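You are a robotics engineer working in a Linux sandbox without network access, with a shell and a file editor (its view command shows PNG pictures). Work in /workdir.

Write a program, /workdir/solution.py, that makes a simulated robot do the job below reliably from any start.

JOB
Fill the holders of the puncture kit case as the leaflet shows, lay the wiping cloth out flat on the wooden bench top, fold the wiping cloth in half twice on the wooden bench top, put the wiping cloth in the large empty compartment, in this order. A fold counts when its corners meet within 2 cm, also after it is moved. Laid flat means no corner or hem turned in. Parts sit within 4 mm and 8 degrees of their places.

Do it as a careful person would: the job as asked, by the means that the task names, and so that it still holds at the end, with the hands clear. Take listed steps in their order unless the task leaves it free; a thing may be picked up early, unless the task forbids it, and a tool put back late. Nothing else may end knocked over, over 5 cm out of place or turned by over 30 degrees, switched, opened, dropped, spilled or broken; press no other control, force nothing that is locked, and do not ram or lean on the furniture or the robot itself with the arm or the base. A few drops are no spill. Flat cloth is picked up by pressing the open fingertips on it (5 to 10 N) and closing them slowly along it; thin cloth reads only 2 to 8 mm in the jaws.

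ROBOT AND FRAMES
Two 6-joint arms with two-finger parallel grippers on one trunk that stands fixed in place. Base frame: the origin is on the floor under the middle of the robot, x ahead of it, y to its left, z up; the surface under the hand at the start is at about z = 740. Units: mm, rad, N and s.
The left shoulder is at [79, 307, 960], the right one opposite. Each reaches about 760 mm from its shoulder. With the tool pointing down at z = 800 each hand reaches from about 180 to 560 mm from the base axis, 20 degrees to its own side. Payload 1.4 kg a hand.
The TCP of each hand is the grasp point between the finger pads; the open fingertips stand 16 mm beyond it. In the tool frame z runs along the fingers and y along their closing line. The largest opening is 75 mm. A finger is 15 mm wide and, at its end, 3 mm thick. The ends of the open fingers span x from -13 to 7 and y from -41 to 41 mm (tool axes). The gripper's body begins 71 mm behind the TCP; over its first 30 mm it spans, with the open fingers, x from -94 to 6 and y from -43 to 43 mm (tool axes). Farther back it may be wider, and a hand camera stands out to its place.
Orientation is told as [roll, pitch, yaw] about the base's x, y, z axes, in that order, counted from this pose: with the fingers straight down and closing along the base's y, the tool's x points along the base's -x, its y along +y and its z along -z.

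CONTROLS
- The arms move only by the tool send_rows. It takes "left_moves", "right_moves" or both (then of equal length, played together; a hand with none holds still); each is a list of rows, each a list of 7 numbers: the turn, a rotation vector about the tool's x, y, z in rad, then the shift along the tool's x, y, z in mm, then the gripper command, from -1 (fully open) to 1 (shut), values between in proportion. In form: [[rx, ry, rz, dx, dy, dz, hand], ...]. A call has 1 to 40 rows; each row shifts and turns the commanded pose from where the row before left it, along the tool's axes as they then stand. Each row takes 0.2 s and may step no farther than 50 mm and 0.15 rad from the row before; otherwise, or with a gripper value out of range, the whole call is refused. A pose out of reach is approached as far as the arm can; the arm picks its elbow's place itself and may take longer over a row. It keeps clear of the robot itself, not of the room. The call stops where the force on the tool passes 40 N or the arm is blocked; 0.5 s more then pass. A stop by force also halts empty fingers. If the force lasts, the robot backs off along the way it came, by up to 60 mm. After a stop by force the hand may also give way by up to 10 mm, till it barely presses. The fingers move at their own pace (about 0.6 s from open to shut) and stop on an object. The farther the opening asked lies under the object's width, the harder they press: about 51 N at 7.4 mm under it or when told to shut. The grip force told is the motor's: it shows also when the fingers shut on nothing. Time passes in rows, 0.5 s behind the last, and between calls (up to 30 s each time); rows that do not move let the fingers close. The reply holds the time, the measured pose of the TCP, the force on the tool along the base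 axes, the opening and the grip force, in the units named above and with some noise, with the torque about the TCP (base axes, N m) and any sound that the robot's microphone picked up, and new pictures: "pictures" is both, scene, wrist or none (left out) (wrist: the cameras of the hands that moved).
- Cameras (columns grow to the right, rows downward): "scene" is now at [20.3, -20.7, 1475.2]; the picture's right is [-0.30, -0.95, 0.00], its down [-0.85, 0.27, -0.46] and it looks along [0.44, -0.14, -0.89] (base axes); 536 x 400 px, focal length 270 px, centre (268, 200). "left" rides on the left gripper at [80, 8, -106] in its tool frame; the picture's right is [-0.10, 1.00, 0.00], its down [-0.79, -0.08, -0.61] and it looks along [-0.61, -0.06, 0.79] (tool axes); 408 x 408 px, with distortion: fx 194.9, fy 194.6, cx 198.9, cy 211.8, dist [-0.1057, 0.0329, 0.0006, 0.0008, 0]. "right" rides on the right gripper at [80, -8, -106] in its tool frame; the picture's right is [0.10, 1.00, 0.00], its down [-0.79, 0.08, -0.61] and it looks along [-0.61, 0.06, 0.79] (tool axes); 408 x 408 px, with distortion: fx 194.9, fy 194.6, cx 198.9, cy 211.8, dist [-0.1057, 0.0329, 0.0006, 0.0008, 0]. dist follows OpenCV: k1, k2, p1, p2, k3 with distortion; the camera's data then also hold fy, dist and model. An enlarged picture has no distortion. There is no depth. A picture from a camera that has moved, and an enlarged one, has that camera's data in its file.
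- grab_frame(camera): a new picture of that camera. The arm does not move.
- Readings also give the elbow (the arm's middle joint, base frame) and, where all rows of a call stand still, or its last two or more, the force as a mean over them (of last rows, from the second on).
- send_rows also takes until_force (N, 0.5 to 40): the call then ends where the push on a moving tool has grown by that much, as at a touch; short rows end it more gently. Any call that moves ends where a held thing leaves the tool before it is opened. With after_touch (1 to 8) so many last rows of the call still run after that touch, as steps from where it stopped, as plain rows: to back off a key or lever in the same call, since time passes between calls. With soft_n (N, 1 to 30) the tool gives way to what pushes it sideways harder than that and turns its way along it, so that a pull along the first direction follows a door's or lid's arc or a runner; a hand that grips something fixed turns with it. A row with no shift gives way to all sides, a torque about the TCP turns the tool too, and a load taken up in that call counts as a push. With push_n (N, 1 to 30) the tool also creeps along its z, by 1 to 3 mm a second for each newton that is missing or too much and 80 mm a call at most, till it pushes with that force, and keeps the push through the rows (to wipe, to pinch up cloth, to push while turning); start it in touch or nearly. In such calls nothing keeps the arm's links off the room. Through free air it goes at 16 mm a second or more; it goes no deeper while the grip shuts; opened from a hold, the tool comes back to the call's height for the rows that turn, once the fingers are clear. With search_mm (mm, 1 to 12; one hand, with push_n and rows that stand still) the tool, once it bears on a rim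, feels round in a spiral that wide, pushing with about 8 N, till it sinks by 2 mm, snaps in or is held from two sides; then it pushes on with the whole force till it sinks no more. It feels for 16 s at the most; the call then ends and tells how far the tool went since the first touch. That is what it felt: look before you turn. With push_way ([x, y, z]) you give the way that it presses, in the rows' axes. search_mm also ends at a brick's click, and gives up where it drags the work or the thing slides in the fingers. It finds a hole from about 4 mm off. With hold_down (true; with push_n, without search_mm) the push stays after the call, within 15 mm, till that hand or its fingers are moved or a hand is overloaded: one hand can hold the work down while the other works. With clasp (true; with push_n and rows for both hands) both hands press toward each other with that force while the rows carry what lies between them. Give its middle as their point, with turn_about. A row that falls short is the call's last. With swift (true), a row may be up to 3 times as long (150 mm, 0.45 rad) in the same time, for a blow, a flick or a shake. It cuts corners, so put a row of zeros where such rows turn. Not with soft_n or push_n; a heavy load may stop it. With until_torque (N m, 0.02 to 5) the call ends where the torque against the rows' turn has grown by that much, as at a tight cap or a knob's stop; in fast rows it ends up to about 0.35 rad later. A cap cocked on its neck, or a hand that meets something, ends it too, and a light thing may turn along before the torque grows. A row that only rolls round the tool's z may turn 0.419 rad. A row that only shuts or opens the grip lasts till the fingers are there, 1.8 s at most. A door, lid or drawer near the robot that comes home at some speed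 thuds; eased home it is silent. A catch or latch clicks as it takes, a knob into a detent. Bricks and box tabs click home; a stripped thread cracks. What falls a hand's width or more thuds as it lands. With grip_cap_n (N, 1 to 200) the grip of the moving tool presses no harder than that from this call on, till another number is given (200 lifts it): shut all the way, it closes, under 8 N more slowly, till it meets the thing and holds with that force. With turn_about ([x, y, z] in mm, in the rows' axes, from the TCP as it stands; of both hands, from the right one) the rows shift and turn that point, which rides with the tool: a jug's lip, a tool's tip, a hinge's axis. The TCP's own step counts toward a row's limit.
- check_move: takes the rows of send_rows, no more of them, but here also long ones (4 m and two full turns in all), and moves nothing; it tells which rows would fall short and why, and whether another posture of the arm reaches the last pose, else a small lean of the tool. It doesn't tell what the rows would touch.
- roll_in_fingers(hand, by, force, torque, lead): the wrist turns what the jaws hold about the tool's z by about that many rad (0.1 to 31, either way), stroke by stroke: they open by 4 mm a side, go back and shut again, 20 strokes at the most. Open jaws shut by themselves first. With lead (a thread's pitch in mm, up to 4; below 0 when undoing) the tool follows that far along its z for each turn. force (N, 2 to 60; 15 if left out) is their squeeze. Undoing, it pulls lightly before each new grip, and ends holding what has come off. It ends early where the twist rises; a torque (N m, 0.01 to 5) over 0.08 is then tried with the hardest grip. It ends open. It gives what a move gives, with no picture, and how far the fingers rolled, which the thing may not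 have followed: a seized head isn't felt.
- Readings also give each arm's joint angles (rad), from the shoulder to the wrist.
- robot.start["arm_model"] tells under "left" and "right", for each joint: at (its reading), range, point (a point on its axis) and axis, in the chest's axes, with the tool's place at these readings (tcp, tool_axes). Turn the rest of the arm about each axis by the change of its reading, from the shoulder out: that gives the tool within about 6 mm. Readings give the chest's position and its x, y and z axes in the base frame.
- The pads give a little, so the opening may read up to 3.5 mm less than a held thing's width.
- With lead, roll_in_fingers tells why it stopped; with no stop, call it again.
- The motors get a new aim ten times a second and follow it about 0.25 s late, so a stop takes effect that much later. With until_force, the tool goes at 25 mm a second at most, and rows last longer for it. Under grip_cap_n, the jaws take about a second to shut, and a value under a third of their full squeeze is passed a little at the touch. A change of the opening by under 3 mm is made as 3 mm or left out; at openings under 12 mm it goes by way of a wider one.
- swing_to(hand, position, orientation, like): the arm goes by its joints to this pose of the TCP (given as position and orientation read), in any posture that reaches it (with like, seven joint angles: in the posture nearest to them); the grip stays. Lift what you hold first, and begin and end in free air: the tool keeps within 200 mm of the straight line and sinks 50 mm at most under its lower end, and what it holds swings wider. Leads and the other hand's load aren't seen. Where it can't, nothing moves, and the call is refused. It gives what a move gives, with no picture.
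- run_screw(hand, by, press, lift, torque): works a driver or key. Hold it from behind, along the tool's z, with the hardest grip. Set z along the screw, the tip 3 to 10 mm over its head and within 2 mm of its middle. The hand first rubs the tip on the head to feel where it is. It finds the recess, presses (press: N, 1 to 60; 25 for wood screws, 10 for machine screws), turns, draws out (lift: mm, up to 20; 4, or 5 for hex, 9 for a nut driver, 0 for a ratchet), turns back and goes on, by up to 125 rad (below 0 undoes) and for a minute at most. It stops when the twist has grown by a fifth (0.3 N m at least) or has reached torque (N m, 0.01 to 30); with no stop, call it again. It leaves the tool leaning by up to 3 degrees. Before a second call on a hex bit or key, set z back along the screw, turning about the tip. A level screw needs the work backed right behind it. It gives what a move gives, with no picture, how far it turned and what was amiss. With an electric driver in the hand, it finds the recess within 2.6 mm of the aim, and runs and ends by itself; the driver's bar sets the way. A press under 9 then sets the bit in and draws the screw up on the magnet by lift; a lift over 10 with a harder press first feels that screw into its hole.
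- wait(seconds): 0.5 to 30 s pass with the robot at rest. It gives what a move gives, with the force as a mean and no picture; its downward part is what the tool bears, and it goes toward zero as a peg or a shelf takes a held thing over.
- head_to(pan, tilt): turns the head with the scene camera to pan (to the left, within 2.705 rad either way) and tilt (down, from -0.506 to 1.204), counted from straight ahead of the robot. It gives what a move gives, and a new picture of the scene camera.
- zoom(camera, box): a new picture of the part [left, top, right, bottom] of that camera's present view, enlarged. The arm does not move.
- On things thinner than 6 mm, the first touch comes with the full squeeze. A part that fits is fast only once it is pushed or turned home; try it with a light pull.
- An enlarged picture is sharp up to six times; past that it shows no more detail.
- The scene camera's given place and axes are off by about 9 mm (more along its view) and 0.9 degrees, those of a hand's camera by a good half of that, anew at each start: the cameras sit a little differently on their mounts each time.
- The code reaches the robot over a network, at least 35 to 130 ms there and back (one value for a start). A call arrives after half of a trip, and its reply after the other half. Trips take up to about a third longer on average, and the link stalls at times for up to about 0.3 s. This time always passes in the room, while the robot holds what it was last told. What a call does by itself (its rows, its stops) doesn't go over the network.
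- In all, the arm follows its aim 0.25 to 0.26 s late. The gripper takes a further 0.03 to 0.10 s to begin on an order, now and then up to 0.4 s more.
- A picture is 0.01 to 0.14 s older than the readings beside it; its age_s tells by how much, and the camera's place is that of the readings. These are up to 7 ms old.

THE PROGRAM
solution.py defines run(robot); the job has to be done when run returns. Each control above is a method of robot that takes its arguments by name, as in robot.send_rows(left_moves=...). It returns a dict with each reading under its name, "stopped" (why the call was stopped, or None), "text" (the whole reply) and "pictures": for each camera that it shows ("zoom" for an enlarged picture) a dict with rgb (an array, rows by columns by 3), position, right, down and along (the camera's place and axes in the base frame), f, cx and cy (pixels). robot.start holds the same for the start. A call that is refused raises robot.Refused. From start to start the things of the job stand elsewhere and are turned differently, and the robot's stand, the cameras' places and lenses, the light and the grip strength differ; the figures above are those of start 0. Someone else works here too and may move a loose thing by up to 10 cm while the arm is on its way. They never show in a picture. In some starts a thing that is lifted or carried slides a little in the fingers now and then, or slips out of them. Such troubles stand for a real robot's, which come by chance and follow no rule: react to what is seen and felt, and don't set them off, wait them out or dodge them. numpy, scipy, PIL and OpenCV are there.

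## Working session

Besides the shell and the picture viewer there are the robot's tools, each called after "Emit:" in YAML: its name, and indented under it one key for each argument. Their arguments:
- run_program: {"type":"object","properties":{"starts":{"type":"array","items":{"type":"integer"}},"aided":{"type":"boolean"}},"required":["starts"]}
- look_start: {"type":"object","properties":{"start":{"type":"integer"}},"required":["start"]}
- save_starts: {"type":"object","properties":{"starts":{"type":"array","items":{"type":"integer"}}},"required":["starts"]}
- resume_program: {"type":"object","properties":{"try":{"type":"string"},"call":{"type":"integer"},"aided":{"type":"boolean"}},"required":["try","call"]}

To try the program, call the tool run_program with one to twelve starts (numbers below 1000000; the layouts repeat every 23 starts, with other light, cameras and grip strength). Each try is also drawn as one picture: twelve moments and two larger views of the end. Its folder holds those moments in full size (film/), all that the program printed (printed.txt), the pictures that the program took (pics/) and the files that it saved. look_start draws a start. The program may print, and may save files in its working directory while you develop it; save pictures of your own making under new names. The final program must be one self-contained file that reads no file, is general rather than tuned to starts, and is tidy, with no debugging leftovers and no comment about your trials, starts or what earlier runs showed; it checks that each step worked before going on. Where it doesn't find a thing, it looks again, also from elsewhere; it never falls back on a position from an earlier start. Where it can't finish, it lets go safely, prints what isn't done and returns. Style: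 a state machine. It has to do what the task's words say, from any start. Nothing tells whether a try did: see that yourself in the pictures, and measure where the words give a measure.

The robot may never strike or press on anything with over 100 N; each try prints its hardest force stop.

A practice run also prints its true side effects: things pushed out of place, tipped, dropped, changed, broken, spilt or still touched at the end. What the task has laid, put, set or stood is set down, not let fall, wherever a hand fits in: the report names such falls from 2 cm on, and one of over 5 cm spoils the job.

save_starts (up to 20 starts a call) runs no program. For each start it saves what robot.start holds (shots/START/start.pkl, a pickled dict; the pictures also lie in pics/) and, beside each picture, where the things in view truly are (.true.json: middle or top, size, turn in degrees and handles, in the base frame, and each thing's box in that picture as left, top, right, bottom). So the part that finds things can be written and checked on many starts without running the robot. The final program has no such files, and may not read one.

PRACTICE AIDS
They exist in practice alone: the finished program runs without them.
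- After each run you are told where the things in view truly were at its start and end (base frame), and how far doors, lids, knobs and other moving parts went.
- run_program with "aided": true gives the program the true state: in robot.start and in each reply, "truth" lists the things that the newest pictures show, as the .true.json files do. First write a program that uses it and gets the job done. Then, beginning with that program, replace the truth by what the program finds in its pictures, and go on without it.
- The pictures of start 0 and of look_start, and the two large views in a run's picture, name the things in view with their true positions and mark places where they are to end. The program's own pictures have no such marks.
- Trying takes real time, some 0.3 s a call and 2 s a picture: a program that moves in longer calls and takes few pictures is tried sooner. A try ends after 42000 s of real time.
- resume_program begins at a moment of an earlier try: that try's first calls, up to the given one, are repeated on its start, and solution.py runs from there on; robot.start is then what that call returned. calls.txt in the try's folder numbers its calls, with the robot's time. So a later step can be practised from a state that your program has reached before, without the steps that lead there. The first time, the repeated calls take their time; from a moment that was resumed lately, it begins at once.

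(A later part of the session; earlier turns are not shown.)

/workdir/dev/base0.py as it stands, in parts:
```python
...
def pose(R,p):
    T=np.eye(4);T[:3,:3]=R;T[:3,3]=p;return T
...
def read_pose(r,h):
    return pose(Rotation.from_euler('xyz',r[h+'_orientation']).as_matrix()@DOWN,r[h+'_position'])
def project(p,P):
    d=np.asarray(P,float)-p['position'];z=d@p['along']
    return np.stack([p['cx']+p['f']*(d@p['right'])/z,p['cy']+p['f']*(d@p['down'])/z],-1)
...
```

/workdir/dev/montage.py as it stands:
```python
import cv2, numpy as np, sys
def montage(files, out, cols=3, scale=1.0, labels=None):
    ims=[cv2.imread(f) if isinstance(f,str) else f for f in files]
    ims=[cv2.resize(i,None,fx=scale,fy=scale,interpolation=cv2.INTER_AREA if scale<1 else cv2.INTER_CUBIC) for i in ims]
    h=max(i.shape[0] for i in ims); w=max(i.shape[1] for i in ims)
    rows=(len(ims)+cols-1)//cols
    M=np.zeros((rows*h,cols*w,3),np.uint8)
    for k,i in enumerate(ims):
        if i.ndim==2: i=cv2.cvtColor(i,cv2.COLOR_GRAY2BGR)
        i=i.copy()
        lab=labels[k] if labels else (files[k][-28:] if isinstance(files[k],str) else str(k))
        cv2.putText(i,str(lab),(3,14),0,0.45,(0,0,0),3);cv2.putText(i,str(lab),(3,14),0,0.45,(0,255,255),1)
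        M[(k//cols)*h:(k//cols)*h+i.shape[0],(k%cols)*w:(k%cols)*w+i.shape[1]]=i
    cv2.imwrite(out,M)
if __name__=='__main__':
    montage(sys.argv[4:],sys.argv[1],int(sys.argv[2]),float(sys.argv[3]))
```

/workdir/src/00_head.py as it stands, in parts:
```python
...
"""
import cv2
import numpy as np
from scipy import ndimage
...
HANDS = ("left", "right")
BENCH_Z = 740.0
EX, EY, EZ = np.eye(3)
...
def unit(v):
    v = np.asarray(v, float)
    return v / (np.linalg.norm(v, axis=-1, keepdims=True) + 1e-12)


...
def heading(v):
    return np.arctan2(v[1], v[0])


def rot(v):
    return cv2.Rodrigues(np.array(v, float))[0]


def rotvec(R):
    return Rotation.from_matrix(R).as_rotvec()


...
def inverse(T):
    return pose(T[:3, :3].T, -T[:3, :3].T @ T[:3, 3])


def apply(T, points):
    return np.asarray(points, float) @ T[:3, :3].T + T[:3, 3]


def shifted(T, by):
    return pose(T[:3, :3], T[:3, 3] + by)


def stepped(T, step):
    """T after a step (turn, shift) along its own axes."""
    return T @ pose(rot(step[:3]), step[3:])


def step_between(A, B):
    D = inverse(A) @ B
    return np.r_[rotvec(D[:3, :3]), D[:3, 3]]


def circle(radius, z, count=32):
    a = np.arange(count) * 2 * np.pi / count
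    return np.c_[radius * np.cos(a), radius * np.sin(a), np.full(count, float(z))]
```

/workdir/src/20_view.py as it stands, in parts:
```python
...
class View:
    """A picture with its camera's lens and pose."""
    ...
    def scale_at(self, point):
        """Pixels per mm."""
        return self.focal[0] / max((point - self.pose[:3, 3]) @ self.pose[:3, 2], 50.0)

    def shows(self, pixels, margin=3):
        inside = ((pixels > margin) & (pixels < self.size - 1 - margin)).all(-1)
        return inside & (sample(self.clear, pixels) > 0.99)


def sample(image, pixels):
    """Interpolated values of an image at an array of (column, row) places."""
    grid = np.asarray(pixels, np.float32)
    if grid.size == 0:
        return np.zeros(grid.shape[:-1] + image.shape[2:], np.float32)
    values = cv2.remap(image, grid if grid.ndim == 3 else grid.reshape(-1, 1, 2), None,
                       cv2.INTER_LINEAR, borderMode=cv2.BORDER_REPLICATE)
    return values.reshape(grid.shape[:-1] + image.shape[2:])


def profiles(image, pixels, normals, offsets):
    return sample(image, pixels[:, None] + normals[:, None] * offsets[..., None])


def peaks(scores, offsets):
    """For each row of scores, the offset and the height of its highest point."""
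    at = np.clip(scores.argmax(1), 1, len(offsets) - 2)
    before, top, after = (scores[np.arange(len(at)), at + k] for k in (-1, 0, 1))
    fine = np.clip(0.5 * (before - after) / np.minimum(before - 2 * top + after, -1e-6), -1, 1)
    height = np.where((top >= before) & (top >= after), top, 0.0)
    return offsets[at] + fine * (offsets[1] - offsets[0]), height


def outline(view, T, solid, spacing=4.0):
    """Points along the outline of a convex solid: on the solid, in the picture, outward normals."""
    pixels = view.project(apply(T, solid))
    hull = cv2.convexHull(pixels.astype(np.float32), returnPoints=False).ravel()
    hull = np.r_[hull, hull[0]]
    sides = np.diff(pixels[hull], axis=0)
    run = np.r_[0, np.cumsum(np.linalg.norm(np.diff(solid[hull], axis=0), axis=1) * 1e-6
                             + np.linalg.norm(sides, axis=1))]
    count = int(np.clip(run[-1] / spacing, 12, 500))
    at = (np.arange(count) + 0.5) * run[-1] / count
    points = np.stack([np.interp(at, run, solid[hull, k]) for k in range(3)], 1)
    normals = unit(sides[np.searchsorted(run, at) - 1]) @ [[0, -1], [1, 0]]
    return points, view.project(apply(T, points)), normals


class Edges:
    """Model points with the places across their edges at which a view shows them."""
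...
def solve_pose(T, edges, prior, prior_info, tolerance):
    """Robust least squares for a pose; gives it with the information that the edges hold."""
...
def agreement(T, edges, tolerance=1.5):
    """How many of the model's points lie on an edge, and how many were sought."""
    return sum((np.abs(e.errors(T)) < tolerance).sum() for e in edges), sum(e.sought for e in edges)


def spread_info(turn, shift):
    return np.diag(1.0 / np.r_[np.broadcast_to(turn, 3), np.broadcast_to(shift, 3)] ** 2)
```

```bash
cd /workdir
cat > dev/fing.py <<'E'
from casefit import *
import base0
out=[]
for s in (8,11,16):
  d=pickle.load(open(f'runs/007_start{s}/cal.pkl','rb'))
  for h in HANDS:
    F=[f for f in d['fing'] if f[0]==h][:3]
    phis=np.radians(np.arange(26,60,0.1));sl=np.arange(-0.75,0.75,0.001)
    E=[]
    for _,w,T,_,z in F:
        v=View(z);v.pose=inverse(T)@v.pose;c=v.pose[:3,3]
        P=c+100*np.stack(np.broadcast_arrays(-np.sin(phis)[:,None],sl[None],np.cos(phis)[:,None]),-1)
        im=sample(v.rgb,v.project(P)).max(-1)<60
        im[:,0]=im[:,-1]=0
        lab,n=ndimage.label(im[:290]);e=np.full((len(phis),4),np.nan);tips=[]
        for k,sg in enumerate((-1,1)):
            m=lab==lab[150,np.argmin(abs(sl-(sg*(w/2+3)-c[1])/115))]
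            for i in range(290):
                j=np.nonzero(m[i])[0]
                if len(j): e[i,2*k:2*k+2]=sl[j[[0,-1]]]
            tips.append(np.nonzero(m.any(1))[0][0])
        E.append(e)
    E=np.array(E);W=np.array([f[1] for f in F]);t0=int(np.mean(tips));row=[]
    for di in (8,20,40,60,90,130,170,210):
        r=[]
        for a,b in ((0,3),(1,2)):
            half=(E[:,t0+di,b]-E[:,t0+di,a])/2;k=slice(1,3) if (a==0 and di>100) else slice(0,3)
            m,b0=np.polyfit(W[k]/2,half[k],1);rho=1/m;ph=phis[t0+di]
            r+=[c[0]-rho*np.sin(ph),b0*rho,c[2]+rho*np.cos(ph)]
        row.append(r)
    out.append(row);print(s,h,np.degrees(phis[tips]),np.array(row[1]))
print(np.median(out,0))
# tips over all starts
for h in HANDS:
  ims=[]
  for s in range(23):
    st=pickle.load(open(f'shots/{s}/start.pkl','rb'));v=View(st['pictures'][h]);v.pose=inverse(base0.read_pose(st,h))@v.pose;ims.append(v.rgb.max(-1))
  print(v.pose)
  im=np.median(ims,0);im=cv2.cvtColor(cv2.resize(im.astype(np.uint8),None,fx=3,fy=3),cv2.COLOR_GRAY2BGR)
  for P in ([7,39,16],[7,-39,16],[-3,39,16],[-3,-39,16],[-13,39,16],[-13,-39,16],[0,37.5,0],[0,-37.5,0],[6,43,-71],[6,-43,-71],[-94,43,-71],[-94,-43,-71]):
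    cv2.circle(im,tuple(int(x) for x in v.project(np.array(P))*3+1.5),2,(0,0,255),-1)
  cv2.imwrite(f'tmp/f_{h}.png',im[480:1100,150:1100])
from montage import montage
montage(['tmp/f_left.png','tmp/f_right.png'],'tmp/m1.png',2,0.8)
E
python3 dev/fing.py
```

```text
8 left [31.5 31.4] [ 4.149  4.341  9.437 -2.19   0.441 19.05 ]
8 right [33.1 33.2] [ 0.37   3.869  8.048 -6.89   0.728 18.378]
11 left [30.8 32. ] [-0.084  4.324 14.953 -3.609  0.539 20.299]
11 right [26. 26.] [nan nan nan nan nan nan]
16 left [31.3 31.3] [ 5.316  4.041  7.581 -3.055  0.835 20.325]
16 right [31. 31.] [ 8.802  4.086  4.825  3.118  0.376 13.578]
[[    nan     nan     nan     nan     nan     nan]
 [    nan     nan     nan     nan     nan     nan]
 [    nan     nan     nan     nan     nan     nan]
 [    nan     nan     nan     nan     nan     nan]
 [  4.872  10.272 -17.55  -17.228   0.549   7.657]
 [  5.184  15.225 -29.9   -23.248   0.669  -0.543]
 [  6.294  19.382 -40.533 -31.045   1.199  -8.844]
 [  5.301  23.285 -48.501 -37.32    1.569 -16.652]]
[[  -0.096   -0.787   -0.61    82.387]
 [   0.995   -0.075   -0.06     6.961]
 [   0.001   -0.613    0.79  -105.106]
 [   0.       0.       0.       1.   ]]
[[   0.097   -0.786   -0.61    81.153]
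 [   0.995    0.077    0.059   -6.448]
 [   0.      -0.613    0.79  -105.91 ]
 [   0.       0.       0.       1.   ]]
```

View /workdir/tmp/m1.png

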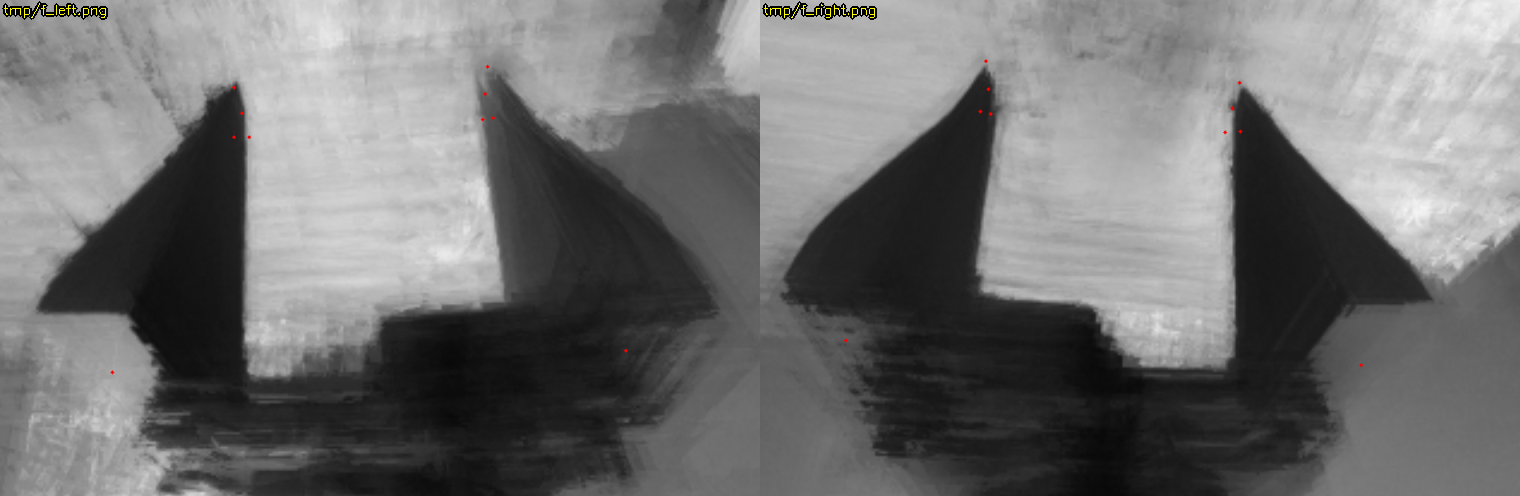

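```bash
cd /workdir && cat > src/10_arm.py <<'E'

# ----------------------------------------------------------------------------- the arms

DOWN = np.diag([-1.0, 1.0, -1.0])
SIDE = {"left": 1, "right": -1}
ARM_BASE = {hand: np.array([60.0, 300.0 * side, 960.0]) for hand, side in SIDE.items()}
LINKS = np.array([[0, 0, 0], [20, 0, 0], [0, 0, 264], [245, 0, 60], [74, 0, 0], [0, 0, 0]], float)
JOINT_AXES = (EZ, EY, EY, EY, EZ, EX)
FLANGE = pose(rot(EY * np.pi / 2), [166.3, 0, -44])
JOINT_RANGE = np.array([[-2.5, 2.5], [-1.53, 2.05], [-1.12, 1.48],
                        [-1.53, 1.53], [-1.53, 1.53], [-2.05, 2.05]])
DECK = np.array([[x, y, 890.0] for x in (-70, 158) for y in (-415, 415)])  # carries the arms
FINGERTIP = np.array([7.0, 1.7, 15.5])  # in the tool frame, y counted from the pad
FINGER = [np.array([[7, 0, 16], [7, 3.2, 16], [-4, 0, 16], [-4, 3.2, 16],
                    [6, 0, -17], [6, 10.5, -17], [-38, 0, -17], [-38, 10.5, -17]], float),
          np.array([[6, 0, -17], [6, 10.5, -17], [-38, 0, -17], [-38, 10.5, -17],
                    [6, 0, -68], [6, 32, -68], [-80, 0, -68], [-80, 32, -68]], float)]
PALM = np.array([[x, y, z] for x in (-94, 6) for y in (-50, 50) for z in (-62, -125)], float)


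def link_frames(hand, q, links=LINKS):
    """The frames of an arm's six links and of its tool."""
    frames = [pose(np.eye(3), ARM_BASE[hand])]
    for axis, angle, link in zip(JOINT_AXES, q, links):
        frames.append(frames[-1] @ pose(rot(axis * angle), link))
    return frames[1:] + [frames[-1] @ FLANGE]


def joints(hand, T):
    """Joint angles for a tool pose; beyond reach, those of the stretched arm."""
    wrist = apply(T, [-44, 0, -166.3]) - ARM_BASE[hand]
    swing = heading(wrist)
    axes = rot(-EZ * swing) @ T[:3, :3]
    yaw, pitch = np.arcsin(np.clip(axes[1, 2], -1, 1)), np.arctan2(-axes[2, 2], axes[0, 2])
    if pitch < -np.pi / 2:
        pitch += 2 * np.pi
    out = np.hypot(wrist[0], wrist[1]) - 74 * np.cos(pitch) - 20
    up = wrist[2] + 74 * np.sin(pitch)
    upper, fore = 264.0, np.hypot(245, 60)
    bend = np.arccos(np.clip((out ** 2 + up ** 2 - upper ** 2 - fore ** 2) / (2 * upper * fore), -1, 1))
    shoulder = np.arctan2(out, up) - np.arctan2(fore * np.sin(bend), upper + fore * np.cos(bend))
    elbow = bend + np.arctan2(60, 245) - np.pi / 2
    rest = (rot(EY * pitch) @ rot(EZ * yaw)).T @ axes
    return np.array([swing, shoulder, elbow, pitch - shoulder - elbow, yaw,
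                     np.arctan2(rest[2, 1], rest[1, 1])])


def reach_margin(hand, T):
    """How far the tightest joint is from its limit; negative when the pose is out of reach."""
    q = joints(hand, T)
    return min((q - JOINT_RANGE[:, 0]).min(), (JOINT_RANGE[:, 1] - q).min())


def bearing(hand, point):
    return heading(np.asarray(point)[:2] - ARM_BASE[hand][:2])


def tool_pose(point, yaw, tilt=0.0, toward=None):
    """Fingers down and turned by yaw, then tilted so that they point toward a heading."""
    lean = rot(rot(EZ * (yaw if toward is None else toward)) @ EY * -tilt)
    return pose(lean @ rot(EZ * yaw) @ DOWN, point)


def finger_solids(opening):
    return [(solid + EY * opening / 2) * [1, side, 1] for solid in FINGER for side in (-1, 1)]


PARKED = {hand: tool_pose([270, 320 * side, 1130], 0.1 * side, 0.6) for hand, side in SIDE.items()}

E
python3 - <<'E'
s=open('/workdir/src/20_view.py').read()
s=s.replace('''        return inside & (sample(self.clear, pixels) > 0.99)
''','''        return inside & (sample(self.clear, pixels) > 0.99)

    def faces(self, points):
        return (points - self.pose[:3, 3]) @ self.pose[:3, 2] > 30

    def cover(self, solids, margin=0):
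        """A mask of where convex solids appear."""
        mask = np.zeros(self.rgb.shape[:2], np.uint8)
        for solid in solids:
            hull = cv2.convexHull(np.round(self.project(solid)).astype(np.int32))
            cv2.fillConvexPoly(mask, hull, 1)
            if margin:
                cv2.polylines(mask, [hull], True, 1, 2 * margin + 1)
        return mask > 0

    def hide(self, solids, margin=3):
        self.clear[self.cover(solids, margin)] = 0

    @cached_property
    def blueness(self):
        return (self.smooth[..., 2] - self.smooth[..., 0]) / (self.smooth.sum(-1) + 45)

    @cached_property
    def light(self):
        return cv2.GaussianBlur(((self.rgb[..., 1:] / 255) ** 2.2).mean(-1), (0, 0), 0.8)
''')
s=s.replace('''    run = np.r_[0, np.cumsum(np.linalg.norm(np.diff(solid[hull], axis=0), axis=1) * 1e-6
                             + np.linalg.norm(sides, axis=1))]''','''    run = np.r_[0, np.cumsum(np.linalg.norm(sides, axis=1) + 1e-6)]''')
s+='''
def level_grid(centre, half, pitch, z):
    """A square of points at height z: rows run along x, columns along y."""
    steps = np.arange(-half, half + pitch / 2, pitch)
    x, y = np.meshgrid(centre[0] + steps, centre[1] + steps, indexing="ij")
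    return np.stack([x, y, np.full_like(x, z)], -1)

'''
open('/workdir/src/20_view.py','w').write(s)
s=open('/workdir/src/00_head.py').read()
s=s.replace('import cv2\n','from functools import cached_property\n\nimport cv2\n')
open('/workdir/src/00_head.py','w').write(s)
E
cat > src/30_case.py <<'E'

# ----------------------------------------------------------------------------- the case
# Its frame lies on the bench under its middle, with x toward the large compartment.

CASE_HALF = np.array([195.0, 100.0])
CASE_FLOOR, CASE_HEIGHT = 4.0, 22.0
DIVIDER_X, SLOT_X, RING_X, COMPARTMENT_X = -2.0, -66.3, -158.1, 95.5
# y, half width, half length, wall height
SLOTS = [(69, 10.1, 53.0, 6.5), (23, 10.1, 53.0, 6.5), (-23, 11.4, 44.0, 9.7), (-69, 11.4, 44.0, 9.7)]
RINGS = [(61, 23.25), (-9, 16.5), (-68, 13.5)]  # y, inner radius
WALL, RING_HEIGHT, FINGER_GAP = 3.8, 6.6, 16.0


def case_shell():
    rings = []
    for inset, z in ((3, 3), (1.3, 5), (0, 10), (0, 20), (0.8, 21.6)):
        corner = circle(12 - inset, z) @ rot(EZ * 0.001).T
        rings.append(corner + np.sign(corner) * [*(CASE_HALF - 12), 0])
    return np.concatenate(rings)


def case_walls():
    """Points on the upright faces inside the case: x, y, normal x, normal y, height."""
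    rows = []

    def face(start, end, normal, height, count):
        rows.extend([*p, *normal, height] for p in np.linspace(start, end, count))

    for y, width, length, height in SLOTS:
        for end in (-1, 1):
            gap, inner, outer = (SLOT_X + end * d for d in (FINGER_GAP + 3, length, length + WALL))
            face((inner, y - 8), (inner, y + 8), (-end, 0), height, 6)
            face((outer, y - 11), (outer, y + 11), (end, 0), height, 8)
            for side in (-1, 1):
                near, far = y + side * width, y + side * (width + WALL)
                face((gap, near), (inner - 3 * end, near), (0, -side), height, 9)
                face((gap, far), (inner, far), (0, side), height, 10)
    for y, radius in RINGS:
        for out in circle(1, 0, 40)[:, :2]:
            rows.append([*((RING_X, y) + out * radius), *-out, RING_HEIGHT])
            rows.append([*((RING_X, y) + out * (radius + WALL)), *out, RING_HEIGHT])
    for end in (-1, 1):
        x = DIVIDER_X + end * WALL / 2
        face((x, -88), (x, 88), (end, 0), 17.1, 40)
    return np.array(rows, float)


CASE_SHELL, CASE_WALLS = case_shell(), case_walls()


def shell_edges(view, T, reach):
    """The case's outline: blue inside, wood outside."""
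    points, pixels, normals = outline(view, T, CASE_SHELL, 5.0)
    keep = view.shows(pixels) & view.faces(apply(T, points))
    points, pixels, normals = points[keep], pixels[keep], normals[keep]
    offsets = np.arange(-reach - 1, reach + 1.5)
    blue = np.clip(view.blueness, -0.12, 0.12)
    inside, outside = (profiles(blue, pixels, normals, offsets + d) for d in (-2, 2))
    found, height = peaks(np.minimum(inside, -outside) + 0.3 * (inside - outside), offsets)
    return Edges(view, points, normals, pixels + normals * found[:, None], (height > 0.05) * 0.2)


def wall_edges(view, T, reach):
    """The walls inside the case: dark bands between their lit tops and the floor."""
    foot = np.c_[CASE_WALLS[:, :2], np.full(len(CASE_WALLS), CASE_FLOOR)]
    top = foot + EZ * CASE_WALLS[:, 4:]
    facing = np.c_[CASE_WALLS[:, 2:4], np.zeros(len(top))]
    at_top, at_foot, along = (view.project(apply(T, p)) for p in (top, foot, top + np.cross(EZ, facing)))
    normals = unit(along - at_top) @ [[0, -1], [1, 0]]
    width = ((at_foot - at_top) * normals).sum(1)
    normals, width = normals * np.sign(width)[:, None], np.abs(width)
    eye = apply(inverse(T), view.pose[:3, 3])
    keep = ((((eye - top) * facing).sum(1) > 0) & (width > 0.5) & view.faces(apply(T, top))
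            & view.shows(at_top) & view.shows(at_foot))
    top, foot, normals, width = top[keep], foot[keep], normals[keep], width[keep, None]
    middle = (at_top + at_foot)[keep] / 2

    offsets = np.arange(-reach - 1, reach + 1.2, 0.5)
    half = np.maximum(width / 2, 1.3)
    above, upper, lower, below = (profiles(view.light, middle, normals, offsets + d)
                                  for d in (-half - 1, 1 - half, half - 1, half + 1))
    found, height = peaks(above - upper + np.clip(7.5 - width, 0.3, 1) * (below - lower), offsets)
    beside = found[:, None] + np.c_[-half - 2, half + 2]
    contrast = height / (profiles(view.light, middle, normals, beside).mean(1) + 0.02)
    contrast *= (profiles(view.blueness, middle, normals, beside) > 0.03).all(1)
    points = np.where(width > 6.5, top, (top + foot) / 2)
    seen = view.project(apply(T, points)) + normals * found[:, None]
    return Edges(view, points, normals, seen, np.clip((contrast - 0.09) / 0.3, 0, 1))


def fit_case(view, guess, rough=()):
    """The case's pose in a view, its information, and the share of its walls that were found."""
    T, loose = guess, spread_info(0.1, 30)
    for reach in rough:
        T, _ = solve_pose(T, [shell_edges(view, T, reach)], guess, loose / 10, reach / 2)
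    for reach in (6, 4, 3, 2, 2):
        edges = [wall_edges(view, T, reach), shell_edges(view, T, reach)]
        T, info = solve_pose(T, edges, guess, loose, reach / 3)
    good, sought = agreement(T, edges[:1], 1.0)
    return T, info, good / max(sought, 80)


def fit_case_widely(view, guess, turn):
    """As fit_case, when the camera may be turned by that much from where it is thought to be."""
    best = None
    for about in ((0, 0), (1, 0), (-1, 0), (0, 1), (0, -1), (1, 1), (1, -1), (-1, 1), (-1, -1)):
        start = stepped(view.pose, np.r_[about, 0, 0, 0, 0] * turn) @ inverse(view.pose) @ guess
        for rough in ((), (30, 30, 20, 20, 12, 8, 6)):
            fit = fit_case(view, start, rough)
            if best is None or fit[2] > best[2]:
                best = fit
            if best[2] > 0.85:
                return fit_case(view, best[0])
    return fit_case(view, best[0])


def spot_case(view):
    """The rough pose of a blue rectangle of the case's size, either way round, or None."""
    pitch = 5.0
    grid = level_grid((500, -100), 750, pitch, BENCH_Z + 15)
    pixels = view.project(grid)
    blue = np.clip((sample(view.blueness, pixels) - 0.05) / 0.1, -1, 1) * view.shows(pixels)
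    blue[grid[..., 0] < 60] = 0
    patch = level_grid((0, 0), 250, pitch, 0)
    best, found = 0.45, None
    for yaw in np.radians(np.arange(-90, 90, 2)):
        beyond = (np.abs(patch @ rot(EZ * yaw))[..., :2] - CASE_HALF).max(-1)
        kernel = (2.0 * (beyond < 0) - (beyond < 25)).astype(np.float32)
        score = cv2.filter2D(blue.astype(np.float32), -1, kernel, borderType=cv2.BORDER_CONSTANT)
        if score.max() > best * np.abs(kernel).sum():
            best = score.max() / np.abs(kernel).sum()
            found = pose(rot(EZ * yaw), [*grid.reshape(-1, 3)[score.argmax(), :2], BENCH_Z])
    return found

E
cat > src/60_calib.py <<'E'

# ----------------------------------------------------------------------------- calibration

def find_fingertips(views, mount, opening):
    """Both fingertips' pixels, from views in which only the background differs, or None."""
    view = copy(views[0])
    view.pose = mount
    values = np.array([v.rgb.max(-1) for v in views])
    brightest = np.percentile(values, 75, axis=0).astype(np.float32)
    tips = []
    for side in (-1, 1):
        tip = (FINGERTIP + EY * opening / 2) * [1, side, 1]
        upward = unit(np.cross(EY, tip - mount[:3, 3]))
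        rows, columns = np.mgrid[20:-26:-0.25, -22:22:0.25]
        pixels = view.project(tip + rows[..., None] * upward + columns[..., None] * EY)
        patch = sample(brightest, pixels)
        dark, bright = np.percentile(patch[-8:], 5), np.median(patch[:80])
        labels, count = ndimage.label(patch < 0.4 * dark + 0.6 * bright)
        if count == 0 or bright < dark + 40:
            return None
        finger = labels == np.bincount(labels[-8:].ravel(), minlength=2)[1:].argmax() + 1
        top = finger.any(1).argmax()
        band = np.nonzero(finger[top + 4:top + 8])[1]
        if top == 0 or not 4 <= len(band) / 4 <= 24:
            return None
        tips.append(pixels[top, int(round(band.mean()))])
    return np.array(tips)


class Calibration:
    """A Kalman filter over the errors of the arms and cameras, with the case as its landmark.

    Each arm has joint offsets (6), shifts of its base and wrist (3 + 3), the error of its
    camera's mount (6) and the sag of three joints.
    """
    SCENE, CASE = slice(0, 6), slice(6, 9)
    ARM = {"left": slice(9, 30), "right": slice(30, 51)}
    SAG = np.array([0.0017, 0.0012, 0.006])

    def __init__(self, mounts):
        arm = [0.012, 0.02, 0.02, 0.05, 0.04, 0.04, 18, 12, 10, 3, 3, 3,
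               0.01, 0.01, 0.01, 5, 5, 5, 0.001, 0.002, 0.004]
        self.mounts = mounts
        self.state = np.zeros(51)
        self.cov = np.diag(np.r_[[0.011] * 3, 6, 6, 12, 1, 500, 500, arm, arm] ** 2)

    def tool(self, hand, reading, state=None):
        """Where a hand truly is when it reads this pose."""
        errors = (self.state if state is None else state)[self.ARM[hand]]
        q = joints(hand, reading)
        wrist = 1.9 * np.cos(q[1:4].sum())
        elbow = wrist + 5.3 * np.cos(q[1] + q[2] - 0.24)
        load = np.array([elbow + 8.6 * np.sin(q[1]), elbow, wrist])
        links = LINKS.copy()
        links[[0, 4]] += errors[6:12].reshape(2, 3)
        bent = q + errors[:6] + np.r_[0, (self.SAG + errors[18:]) * (load - [7, 5, 0]), 0, 0]
        return link_frames(hand, bent, links)[-1] @ inverse(link_frames(hand, q)[-1]) @ reading

    def reading_for(self, hand, target):
        reading = target
        for _ in range(3):
            reading = reading @ inverse(self.tool(hand, reading)) @ target
        return reading

    def mount(self, hand, state=None):
        return stepped(self.mounts[hand], (self.state if state is None else state)[self.ARM[hand]][12:18])

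    def camera(self, name, told, state=None):
        """Where a camera truly is when it is told to be there."""
        state = self.state if state is None else state
        if name == "scene":
            return stepped(told, state[self.SCENE])
        return self.tool(name, told @ inverse(self.mounts[name]), state) @ self.mount(name, state)

    def case(self, state=None):
        yaw, x, y = (self.state if state is None else state)[self.CASE]
        return pose(rot(EZ * yaw), [x, y, BENCH_Z])

    def move_case(self, T):
        """Forget where the case was; it is now about there."""
        self.state[self.CASE] = heading(T[:3, 0]), T[0, 3], T[1, 3]
        self.cov[self.CASE, :] = self.cov[:, self.CASE] = 0
        self.cov[self.CASE, self.CASE] = np.diag([0.1, 30, 30]) ** 2

    def see_case(self, name, view, T, info):
        """Take in a fit of the case; False if it contradicts what is known."""
        seen = inverse(view.pose) @ T
        eye = inverse(seen)[:3, 3]
        swing = np.r_[np.eye(3), np.cross(eye, np.eye(3)).T]
        turn, shift = (0.0005, 0.3) if name == "scene" else (0.004, 0.8)
        noise = (2.0 * np.linalg.inv(info + spread_info(0.1, 30)) + turn ** 2 * swing @ swing.T
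                 + np.diag([0.001] * 3 + [shift] * 3) ** 2)
        own = self.SCENE if name == "scene" else self.ARM[name]
        return self._update(
            lambda x: step_between(seen, inverse(self.camera(name, view.told, x)) @ self.case(x)),
            noise, np.r_[own, self.CASE])

    def see_fingertips(self, hand, view, pixels, opening):
        tips = (FINGERTIP + EY * opening / 2) * [[1, -1, 1], [1, 1, 1]]
        view = copy(view)

        def residual(x):
            view.pose = self.mount(hand, x)
            return (view.project(tips) - pixels).ravel()

        return self._update(residual, 0.4 ** 2 * np.eye(4), np.r_[self.ARM[hand]][12:18])

    def _update(self, residual, noise, involved):
        state = self.state.copy()
        for _ in range(3):
            error = residual(state)
            slope = np.zeros((len(error), len(state)))
            for k in involved:
                slope[:, k] = (residual(state + 1e-4 * (np.arange(len(state)) == k)) - error) / 1e-4
            surprise = error + slope @ (self.state - state)
            weight = np.linalg.inv(slope @ self.cov @ slope.T + noise)
            gain = self.cov @ slope.T @ weight
            state = self.state - gain @ surprise
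        self.surprise = surprise @ weight @ surprise
        if self.surprise > 60:
            return False
        rest = np.eye(len(state)) - gain @ slope
        self.state, self.cov = state, rest @ self.cov @ rest.T + gain @ noise @ gain.T
        return True

E
cat > src/70_rig.py <<'E'

# ----------------------------------------------------------------------------- the robot

class Setback(Exception):
    """A step did not come out as it should."""


def other(hand):
    return "right" if hand == "left" else "left"


class Rig:
    """The robot's controls in terms of true poses."""

    def __init__(self, robot):
        self.robot = robot
        self.last = robot.start
        self.aim = {hand: self.reading(hand) for hand in HANDS}
        self.jaws = {hand: min(self.width(hand), 75.0) for hand in HANDS}
        self.scene_picture = self._frame("scene")
        self.calibration = Calibration(
            {hand: inverse(self.reading(hand)) @ View(self._frame(hand)).told for hand in HANDS})

    # Readings

    def reading(self, hand):
        turn = Rotation.from_euler("xyz", self.last[hand + "_orientation"]).as_matrix()
        return pose(turn @ DOWN, self.last[hand + "_position"])

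    def at(self, hand):
        return self.calibration.tool(hand, self.reading(hand))

    def width(self, hand):
        return self.last[hand + "_grip_width"]

    def force(self, hand):
        return np.array(self.last[hand + "_wrist_force"])

    def margin(self, hand, T):
        return reach_margin(hand, self.calibration.reading_for(hand, T))

    # Pictures

    def _frame(self, camera):
        return self.robot.grab_frame(camera=camera)["pictures"][camera]

    def _view(self, camera, picture):
        view = View(picture)
        view.pose = self.calibration.camera(camera, view.told)
        if camera == "scene":
            view.hide([DECK] + [solid for hand in HANDS for solid in self._arm_solids(hand)])
        else:
            tool = view.pose @ inverse(self.calibration.mount(camera))
            view.hide([apply(tool, s) for s in finger_solids(self.width(camera)) + [PALM]],
                      int(1 + 1.5 * view.scale_at(tool[:3, 3])))
        return view

    def _arm_solids(self, hand):
        frames = link_frames(hand, joints(hand, self.reading(hand)))
        ball = 55 * np.r_[circle(1, 0, 8), circle(0.7, 0.7, 8), circle(0.7, -0.7, 8)]
        tool = self.at(hand)
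        spine = [f[:3, 3] for f in frames[1:5]] + [apply(tool, [-44, 0, -110])]
        camera = apply(tool, self.calibration.mount(hand)[:3, 3])
        return ([np.r_[ball + a, ball + b] for a, b in zip(spine, spine[1:])]
                + [apply(tool, s) for s in finger_solids(self.width(hand)) + [PALM]]
                + [np.r_[ball * 0.35 + camera, ball * 0.35 + spine[-1]]])

    def look(self, camera):
        picture = self._frame(camera)
        if camera == "scene":
            self.scene_picture = picture
        return self._view(camera, picture)

    def turn_head(self, pan, tilt):
        self.robot.head_to(pan=float(pan), tilt=float(tilt))
        return self.look("scene")

    def zoom(self, camera, box):
        picture = self.robot.zoom(camera=camera, box=[int(round(b)) for b in box])["pictures"]["zoom"]
        return self._view(camera, picture)

    def zoom_on(self, points, margin):
        """An enlarged scene picture of some points and so many mm around them."""
        view = View(self.scene_picture)
        view.pose = self.calibration.camera("scene", view.told)
        pixels = view.project(np.reshape(points, (-1, 1, 3)) + circle(margin, 0, 8)).reshape(-1, 2)
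        low = np.clip(pixels.min(0), 0, view.size - 30)
        return self.zoom("scene", np.r_[low, np.clip(pixels.max(0), low + 30, view.size)])

    # Moves

    def _rows(self, hand, start, end, count):
        turn = rotvec(start[:3, :3].T @ end[:3, :3]) / count
        shift = start[:3, :3].T @ (end[:3, 3] - start[:3, 3]) / count
        return [[*turn, *(rot(-turn * k) @ shift), 1 - self.jaws[hand] / 37.5] for k in range(count)]

    def send(self, rows, **options):
        """Play rows for one or both hands; gives why they were stopped, or None."""
        for first in range(0, max(map(len, rows.values())), 40):
            batch = {hand: [[float(x) for x in row] for row in own[first:first + 40]]
                     for hand, own in rows.items()}
            self.last = self.robot.send_rows(**{h + "_moves": r for h, r in batch.items()}, **options)
            for hand, own in batch.items():
                for row in own:
                    self.aim[hand] = stepped(self.aim[hand], row[:6])
                lag = step_between(self.aim[hand], self.reading(hand))
                trace("lag", hand, lag * [57, 57, 57, 1, 1, 1], options, self.last["stopped"], level=2)
                astray = np.linalg.norm(lag[3:]) > 9 or np.linalg.norm(lag[:3]) > 0.04
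                share = 1.0 if astray or options or self.last["stopped"] else 0.25
                self.aim[hand] = stepped(self.aim[hand], lag * share)
            if self.last["stopped"]:
                break
        return self.last["stopped"]

    def move(self, paths, speed=150.0, rest=0, **options):
        """Take hands through equally long lists of poses, at so many mm a second."""
        aims = {hand: [self.aim[hand]] + [self.calibration.reading_for(hand, T) for T in path]
                for hand, path in paths.items()}
        rows = {hand: [] for hand in paths}
        for k in range(len(next(iter(paths.values())))):
            steps = np.array([step_between(a[k], a[k + 1]) for a in aims.values()])
            count = int(np.ceil(max(np.linalg.norm(steps[:, 3:], axis=1).max() / (0.2 * speed),
                                    np.linalg.norm(steps[:, :3], axis=1).max() / 0.145, 1)))
            for hand, a in aims.items():
                rows[hand] += self._rows(hand, a[k], a[k + 1], count)
        for hand in rows:
            rows[hand] += self.still(hand, rest)
        return self.send(rows, **options)

    def go(self, paths, speed=150.0, rest=0):
        """As move, for a way that has to be free."""
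        stopped = self.move(paths, speed, rest)
        if stopped:
            raise Setback(f"a move was stopped: {stopped}")

    def still(self, hand, count):
        return [[0.0] * 6 + [1 - self.jaws[hand] / 37.5]] * count

    def set_jaws(self, hand, opening, rows=1, **options):
        """Bring the fingers to an opening, evenly over so many rows."""
        widths = np.linspace(min(self.width(hand), 75.0), opening, rows + 1)[1:]
        self.jaws[hand] = opening
        return self.send({hand: [[0.0] * 6 + [min(1 - w / 37.5, 1.0)] for w in widths]}, **options)

    def route(self, hand, target, height, start=None):
        """Poses that lead up to a height, across it by the joints, and down to a target."""
        start = self.at(hand) if start is None else start
        ends = [self._raised(hand, T, height) for T in (start, target)]
        first, last = (joints(hand, T) for T in ends)
        count = int(np.abs(last - first).max() / 0.5) + 1
        path = [ends[0]] if start[2, 3] < height - 3 else []
        for share in np.arange(1, count) / count:
            T = link_frames(hand, first + (last - first) * share)[-1]
            T[2, 3] = max(T[2, 3], min(ends[0][2, 3], ends[1][2, 3]))
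            path.append(T)
        return path + ([ends[1]] if target[2, 3] < height - 3 else []) + [target]

    def _raised(self, hand, T, height):
        """T lifted to a height, leaning outward as far as the arm needs there."""
        if T[2, 3] >= height:
            return T
        lifted = shifted(T, EZ * (height - T[2, 3]))
        across = rot(EZ * bearing(hand, T[:3, 3])) @ EY
        for lean in np.arange(0, 0.65, 0.1):
            leaning = pose(rot(-across * lean) @ T[:3, :3], lifted[:3, 3])
            if self.margin(hand, leaning) > 0:
                return leaning
        return lifted

    def travel(self, hand, target, height=870.0, speed=200.0, rest=0):
        self.go({hand: self.route(hand, target, height)}, speed, rest)

    def park(self, *hands):
        for hand in hands:
            if np.linalg.norm(self.at(hand)[:3, 3] - PARKED[hand][:3, 3]) > 50:
                self.travel(hand, PARKED[hand], 900.0, 240.0)

E
cat > src/80_job.py <<'E'

# ----------------------------------------------------------------------------- the job

class Bench:
    """Finds the case with the scene camera and calibrates the arms on it."""

    def __init__(self, rig):
        self.rig, self.calibration = rig, rig.calibration

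    def find_case(self):
        """Search the bench for the case and measure its pose anew."""
        for pan, tilt in ((0.0, 1.1), (-0.4, 1.0), (0.4, 1.0)):
            rough = spot_case(self.rig.turn_head(pan, tilt))
            if rough is None:
                continue
            view = self.rig.zoom_on(apply(rough, CASE_SHELL), 25)
            fits = [fit_case(view, stepped(rough, [0, 0, flip, 0, 0, 0]), (20, 12, 8, 6)) for flip in (0, np.pi)]
            T, info, share = fit_case_widely(view, max(fits, key=lambda fit: fit[2])[0], 0.01)
            trace("find_case", [f[2] for f in fits], share)
            if share > 0.45:
                self.calibration.move_case(T)
                if self.calibration.see_case("scene", view, T, info):
                    return
        raise Setback("the case was not found")

    def sight_case(self, camera, view, turn=0.02):
        """Fit the case in a view and learn from it; gives its pose there, or None."""
        T, info, share = fit_case_widely(view, self.calibration.case(), turn)
        ok = share > 0.5 and self.calibration.see_case(camera, view, T, info)
        trace("sight", camera, share, self.calibration.surprise, step_between(self.calibration.case(), T) * [57, 57, 57, 1, 1, 1])
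        return T if ok else None

    def calibrate(self, hand):
        """Look at the case from poses spread over the hand's work space."""
        rig, views, learnt = self.rig, [], 0
        rig.jaws[hand] = 75.0
        for target in self._viewpoints(hand):
            rig.travel(hand, target, 850.0, 240.0, rest=1)
            views.append(rig.look(hand))
            learnt += self.sight_case(hand, views[-1], 0.08) is not None
        tips = find_fingertips(views, self.calibration.mounts[hand], rig.width(hand))
        trace("mount before", self.calibration.state[Calibration.ARM[hand]][12:18])
        if learnt < 4 or tips is None or not self.calibration.see_fingertips(hand, views[0], tips, rig.width(hand)):
            raise Setback(f"the {hand} arm could not be calibrated")
        trace("mount after", self.calibration.state[Calibration.ARM[hand]], self.calibration.surprise)

    def _viewpoints(self, hand):
        holders = apply(self.calibration.case(), [-70, 0, 0])
        toward = bearing(hand, holders)
        wishes = [(0.0, 0.0, 930, 30), (0.9, 0.0, 880, 60), (1.5, 0.3, 860, 20), (0.3, 0.45, 870, 150),
                  (0.0, -0.2, 850, -40), (-0.7, 0.1, 870, 110), (-1.4, 0.25, 870, 40)]
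        for roll, tilt, z, back in wishes:
            for retreat in np.arange(0, 1.01, 0.05):
                yaw = toward + roll * (1 - 0.8 * retreat)
                point = holders - rot(EZ * yaw) @ EX * back - rot(EZ * toward) @ EX * 300 * retreat
                T = tool_pose([max(point[0], 270), point[1], z], yaw, tilt + 0.5 * retreat, toward)
                if reach_margin(hand, T) > 0.05:
                    yield T
                    break

E
sed -i 's/^from functools import cached_property/from copy import copy\nfrom functools import cached_property/' src/00_head.py
cat > dev/debug.py <<'E'

import pickle, time, json
np.set_printoptions(precision=2, suppress=True, linewidth=200, legacy='1.25')
_T0 = time.time()
_DBG = {'n': 0, 'clock': 0, 'truth': None, 'pics': 0}
def trace(*a, level=1):
    print(('  ~' if level == 2 else '') + '[%d %.0fs]' % (_DBG['n'], _DBG['clock']), *[round(float(x), 2) if isinstance(x, (float, np.floating)) else x for x in a])
def dump(name, obj):
    pickle.dump(obj, open('%04d_%s.pkl' % (_DBG['n'], name), 'wb'))
def snap(name, rgb):
    cv2.imwrite('%04d_%s.jpg' % (_DBG['n'], name), np.ascontiguousarray(np.clip(rgb, 0, 255).astype(np.uint8)[..., ::-1]))
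def thing(n):
    return [t for t in _DBG['truth'] or [] if t['name'] == n]
def true_cloth(tag=''):
    c = thing('wiping cloth')
    if c:
        trace('TRUE cloth', tag, np.array(c[0]['own_corners']).astype(int).tolist(), c[0]['lies_open'], c[0]['top_z'], {k: v for k, v in c[0].items() if k not in ('name', 'centre', 'corners', 'own_corners', 'lies_open', 'top_z')} or '')
        return np.array(c[0]['own_corners'])
class Spy:
    def __init__(s, robot):
        s._r = robot; s.start = robot.start; s.Refused = robot.Refused; _DBG['truth'] = robot.start.get('truth')
    def __getattr__(s, k):
        f = getattr(s._r, k)
        def g(**a):
            r = f(**a); _DBG['n'] += 1; _DBG['clock'] = r.get('clock', _DBG['clock'])
            if r.get('truth'):
                new = {t['name'] for t in r['truth']}
                _DBG['truth'] = r['truth'] + [t for t in _DBG['truth'] or [] if t['name'] not in new]
            if 'sound' in r.get('text', ''): trace('SOUND', [l for l in r['text'].split('\n') if 'sound' in l])
            return r
        return g
E
cat > dev/build.sh <<'E'
#!/bin/bash
# usage: build.sh [experiment.py]  (debug build)
cd /workdir; cat src/*.py dev/debug.py $@ > solution.py; python3 -m py_compile solution.py
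E
chmod +x dev/build.sh
cat > dev/e1.py <<'E'
def run(robot):
    robot=Spy(robot);rig=Rig(robot);b=Bench(rig)
    rig.park(*HANDS);b.find_case();cal=rig.calibration
    b.sight_case('scene',rig.zoom_on(apply(cal.case(),[-90,0,0]),110))
    for h in HANDS: b.calibrate(h);rig.park(h)
    trace(cal.state[:9],np.degrees(cal.state[6])-90,thing('puncture kit case'))
    dump('cal',cal.__dict__)
    C=cal.case();h='right'
    p=apply(C,[DIVIDER_X,0,26]);yaw=heading(C[:3,1]*np.sign(C[1,1]))
    T=tool_pose(p,yaw,0.1)
    rig.jaws[h]=25;rig.travel(h,shifted(T,EZ*30));snap('a',rig.look(h).rgb);rig.go({h:[T]},60);rig.set_jaws(h,0);snap('a',rig.look(h).rgb);trace(rig.width(h))
    rig.go({h:[shifted(T,-EY*270)]},80);rig.set_jaws(h,25);rig.park(h)
    b.find_case();trace(cal.state[6:9],np.degrees(cal.state[6])-90,thing('puncture kit case'))
    for h in HANDS:
      for x,y in ((300,-100),(450,0)):
        T=tool_pose([x,y,780],bearing(h,[x,y]),0.1);rig.jaws[h]=30;rig.travel(h,T)
        trace(rig.move({h:[shifted(T,-EZ*40)]},25,until_force=5),rig.at(h)[:3,3],rig.force(h))
        rig.send({h:rig.still(h,5)},push_n=5);trace(rig.at(h)[:3,3],rig.force(h))
        rig.send({h:rig.still(h,3)});trace(rig.at(h)[:3,3],rig.force(h))
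        rig.go({h:[T]});trace(rig.at(h)[:3,3],rig.force(h))
      for x,y,yaw in ((180,0,0),(210,0,0),(180,0,-SIDE[h]),(160,0,-SIDE[h]*1.6),(130,0,-SIDE[h]*1.6),(800,0,0)):
        rows=rig._rows(h,rig.aim[h],tool_pose([x,y,765],yaw),1)
        r=robot.check_move(**{h+'_moves':[[float(v) for v in rows[0]]]})
        if h=='left': trace(x,yaw,{k:v for k,v in r.items() if k not in('truth','text')},r['text'][:400])
      rig.park(h)
    print(' '*2000)
E
dev/build.sh dev/e1.py
```

```text
(no output)
```

Emit:
run_program:
  starts: [11]
  aided: true

```text
start 11: the program ran to its end; ended at 106 s after 84 calls; force stops 0; side effects: none; picture: runs/008_start11/film.png
truly, at the start (base frame, mm): puncture kit case middle [453.0, -28.0, 751.0], turned -99.0 degrees; tyre lever middle [367.0, 325.0, 754.0], turned -34.0 degrees; tyre lever middle [385.0, 202.0, 755.0], turned -93.0 degrees; gas cartridge middle [387.0, 245.0, 760.0], turned -93.0 degrees; gas cartridge middle [383.0, 155.0, 760.0], turned -93.0 degrees; patch tin middle [268.0, 177.0, 760.0], turned 42.0 degrees; spoke key middle [289.0, 240.0, 757.0], turned 93.0 degrees; glue bottle middle [291.0, 293.0, 775.0], turned -9.0 degrees; wiping cloth middle [601.0, 311.0, 757.0], its own corners [[632.0, 347.0, 745.0], [666.0, 295.0, 741.0], [518.0, 282.0, 741.0], [532.0, 416.0, 741.0]], 28% lying open; wooden bench top top [590.0, -200.0, 740.0], turned -90.0 degrees; large empty compartment top [547.0, -44.0, 744.0], turned -99.0 degrees; puncture parts board middle [326.0, 226.0, 746.0], turned -93.0 degrees
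truly, at the end (base frame, mm): puncture kit case middle [460.0, -263.0, 751.0], turned -97.0 degrees; tyre lever middle [367.0, 325.0, 754.0], turned -34.0 degrees; tyre lever middle [385.0, 202.0, 755.0], turned -93.0 degrees; gas cartridge middle [387.0, 245.0, 760.0], turned -93.0 degrees; gas cartridge middle [383.0, 155.0, 760.0], turned -93.0 degrees; patch tin middle [268.0, 177.0, 760.0], turned 42.0 degrees; spoke key middle [289.0, 240.0, 757.0], turned 93.0 degrees; glue bottle middle [291.0, 293.0, 775.0], turned -9.0 degrees; wiping cloth middle [601.0, 311.0, 757.0], its own corners [[632.0, 347.0, 745.0], [666.0, 295.0, 741.0], [518.0, 282.0, 741.0], [532.0, 416.0, 741.0]], 28% lying open; wooden bench top top [590.0, -200.0, 740.0], turned -90.0 degrees; large empty compartment top [556.0, -275.0, 744.0], turned -97.0 degrees; puncture parts board middle [326.0, 226.0, 746.0], turned -93.0 degrees
ar along as the tool got [449.9    1.91 788.95] [-1.6 -1.4  1.1]
  ~[75 100s] lag right [ 0.03  0.06  0.11 -0.11 -1.09 12.7 ] {'push_n': 5} None
[75 100s] [452.95   2.88 776.63] [ 0.6  1.3 -0.3]
  ~[76 101s] lag right [ 0.11  0.06 -0.    0.1   0.06  0.08] {} None
[76 101s] [452.87   2.87 776.55] [-1.1 -1.5 -0.3]
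  ~[77 102s] lag right [-0.22 -0.14  0.01 -0.95  0.7   2.92] {} None
[77 102s] [450.8    1.48 777.3 ] [1.3 0.8 0.1]
  ~[84 106s] lag right [-0.11  0.46 -0.12  4.2   1.34 -2.12] {} None
```

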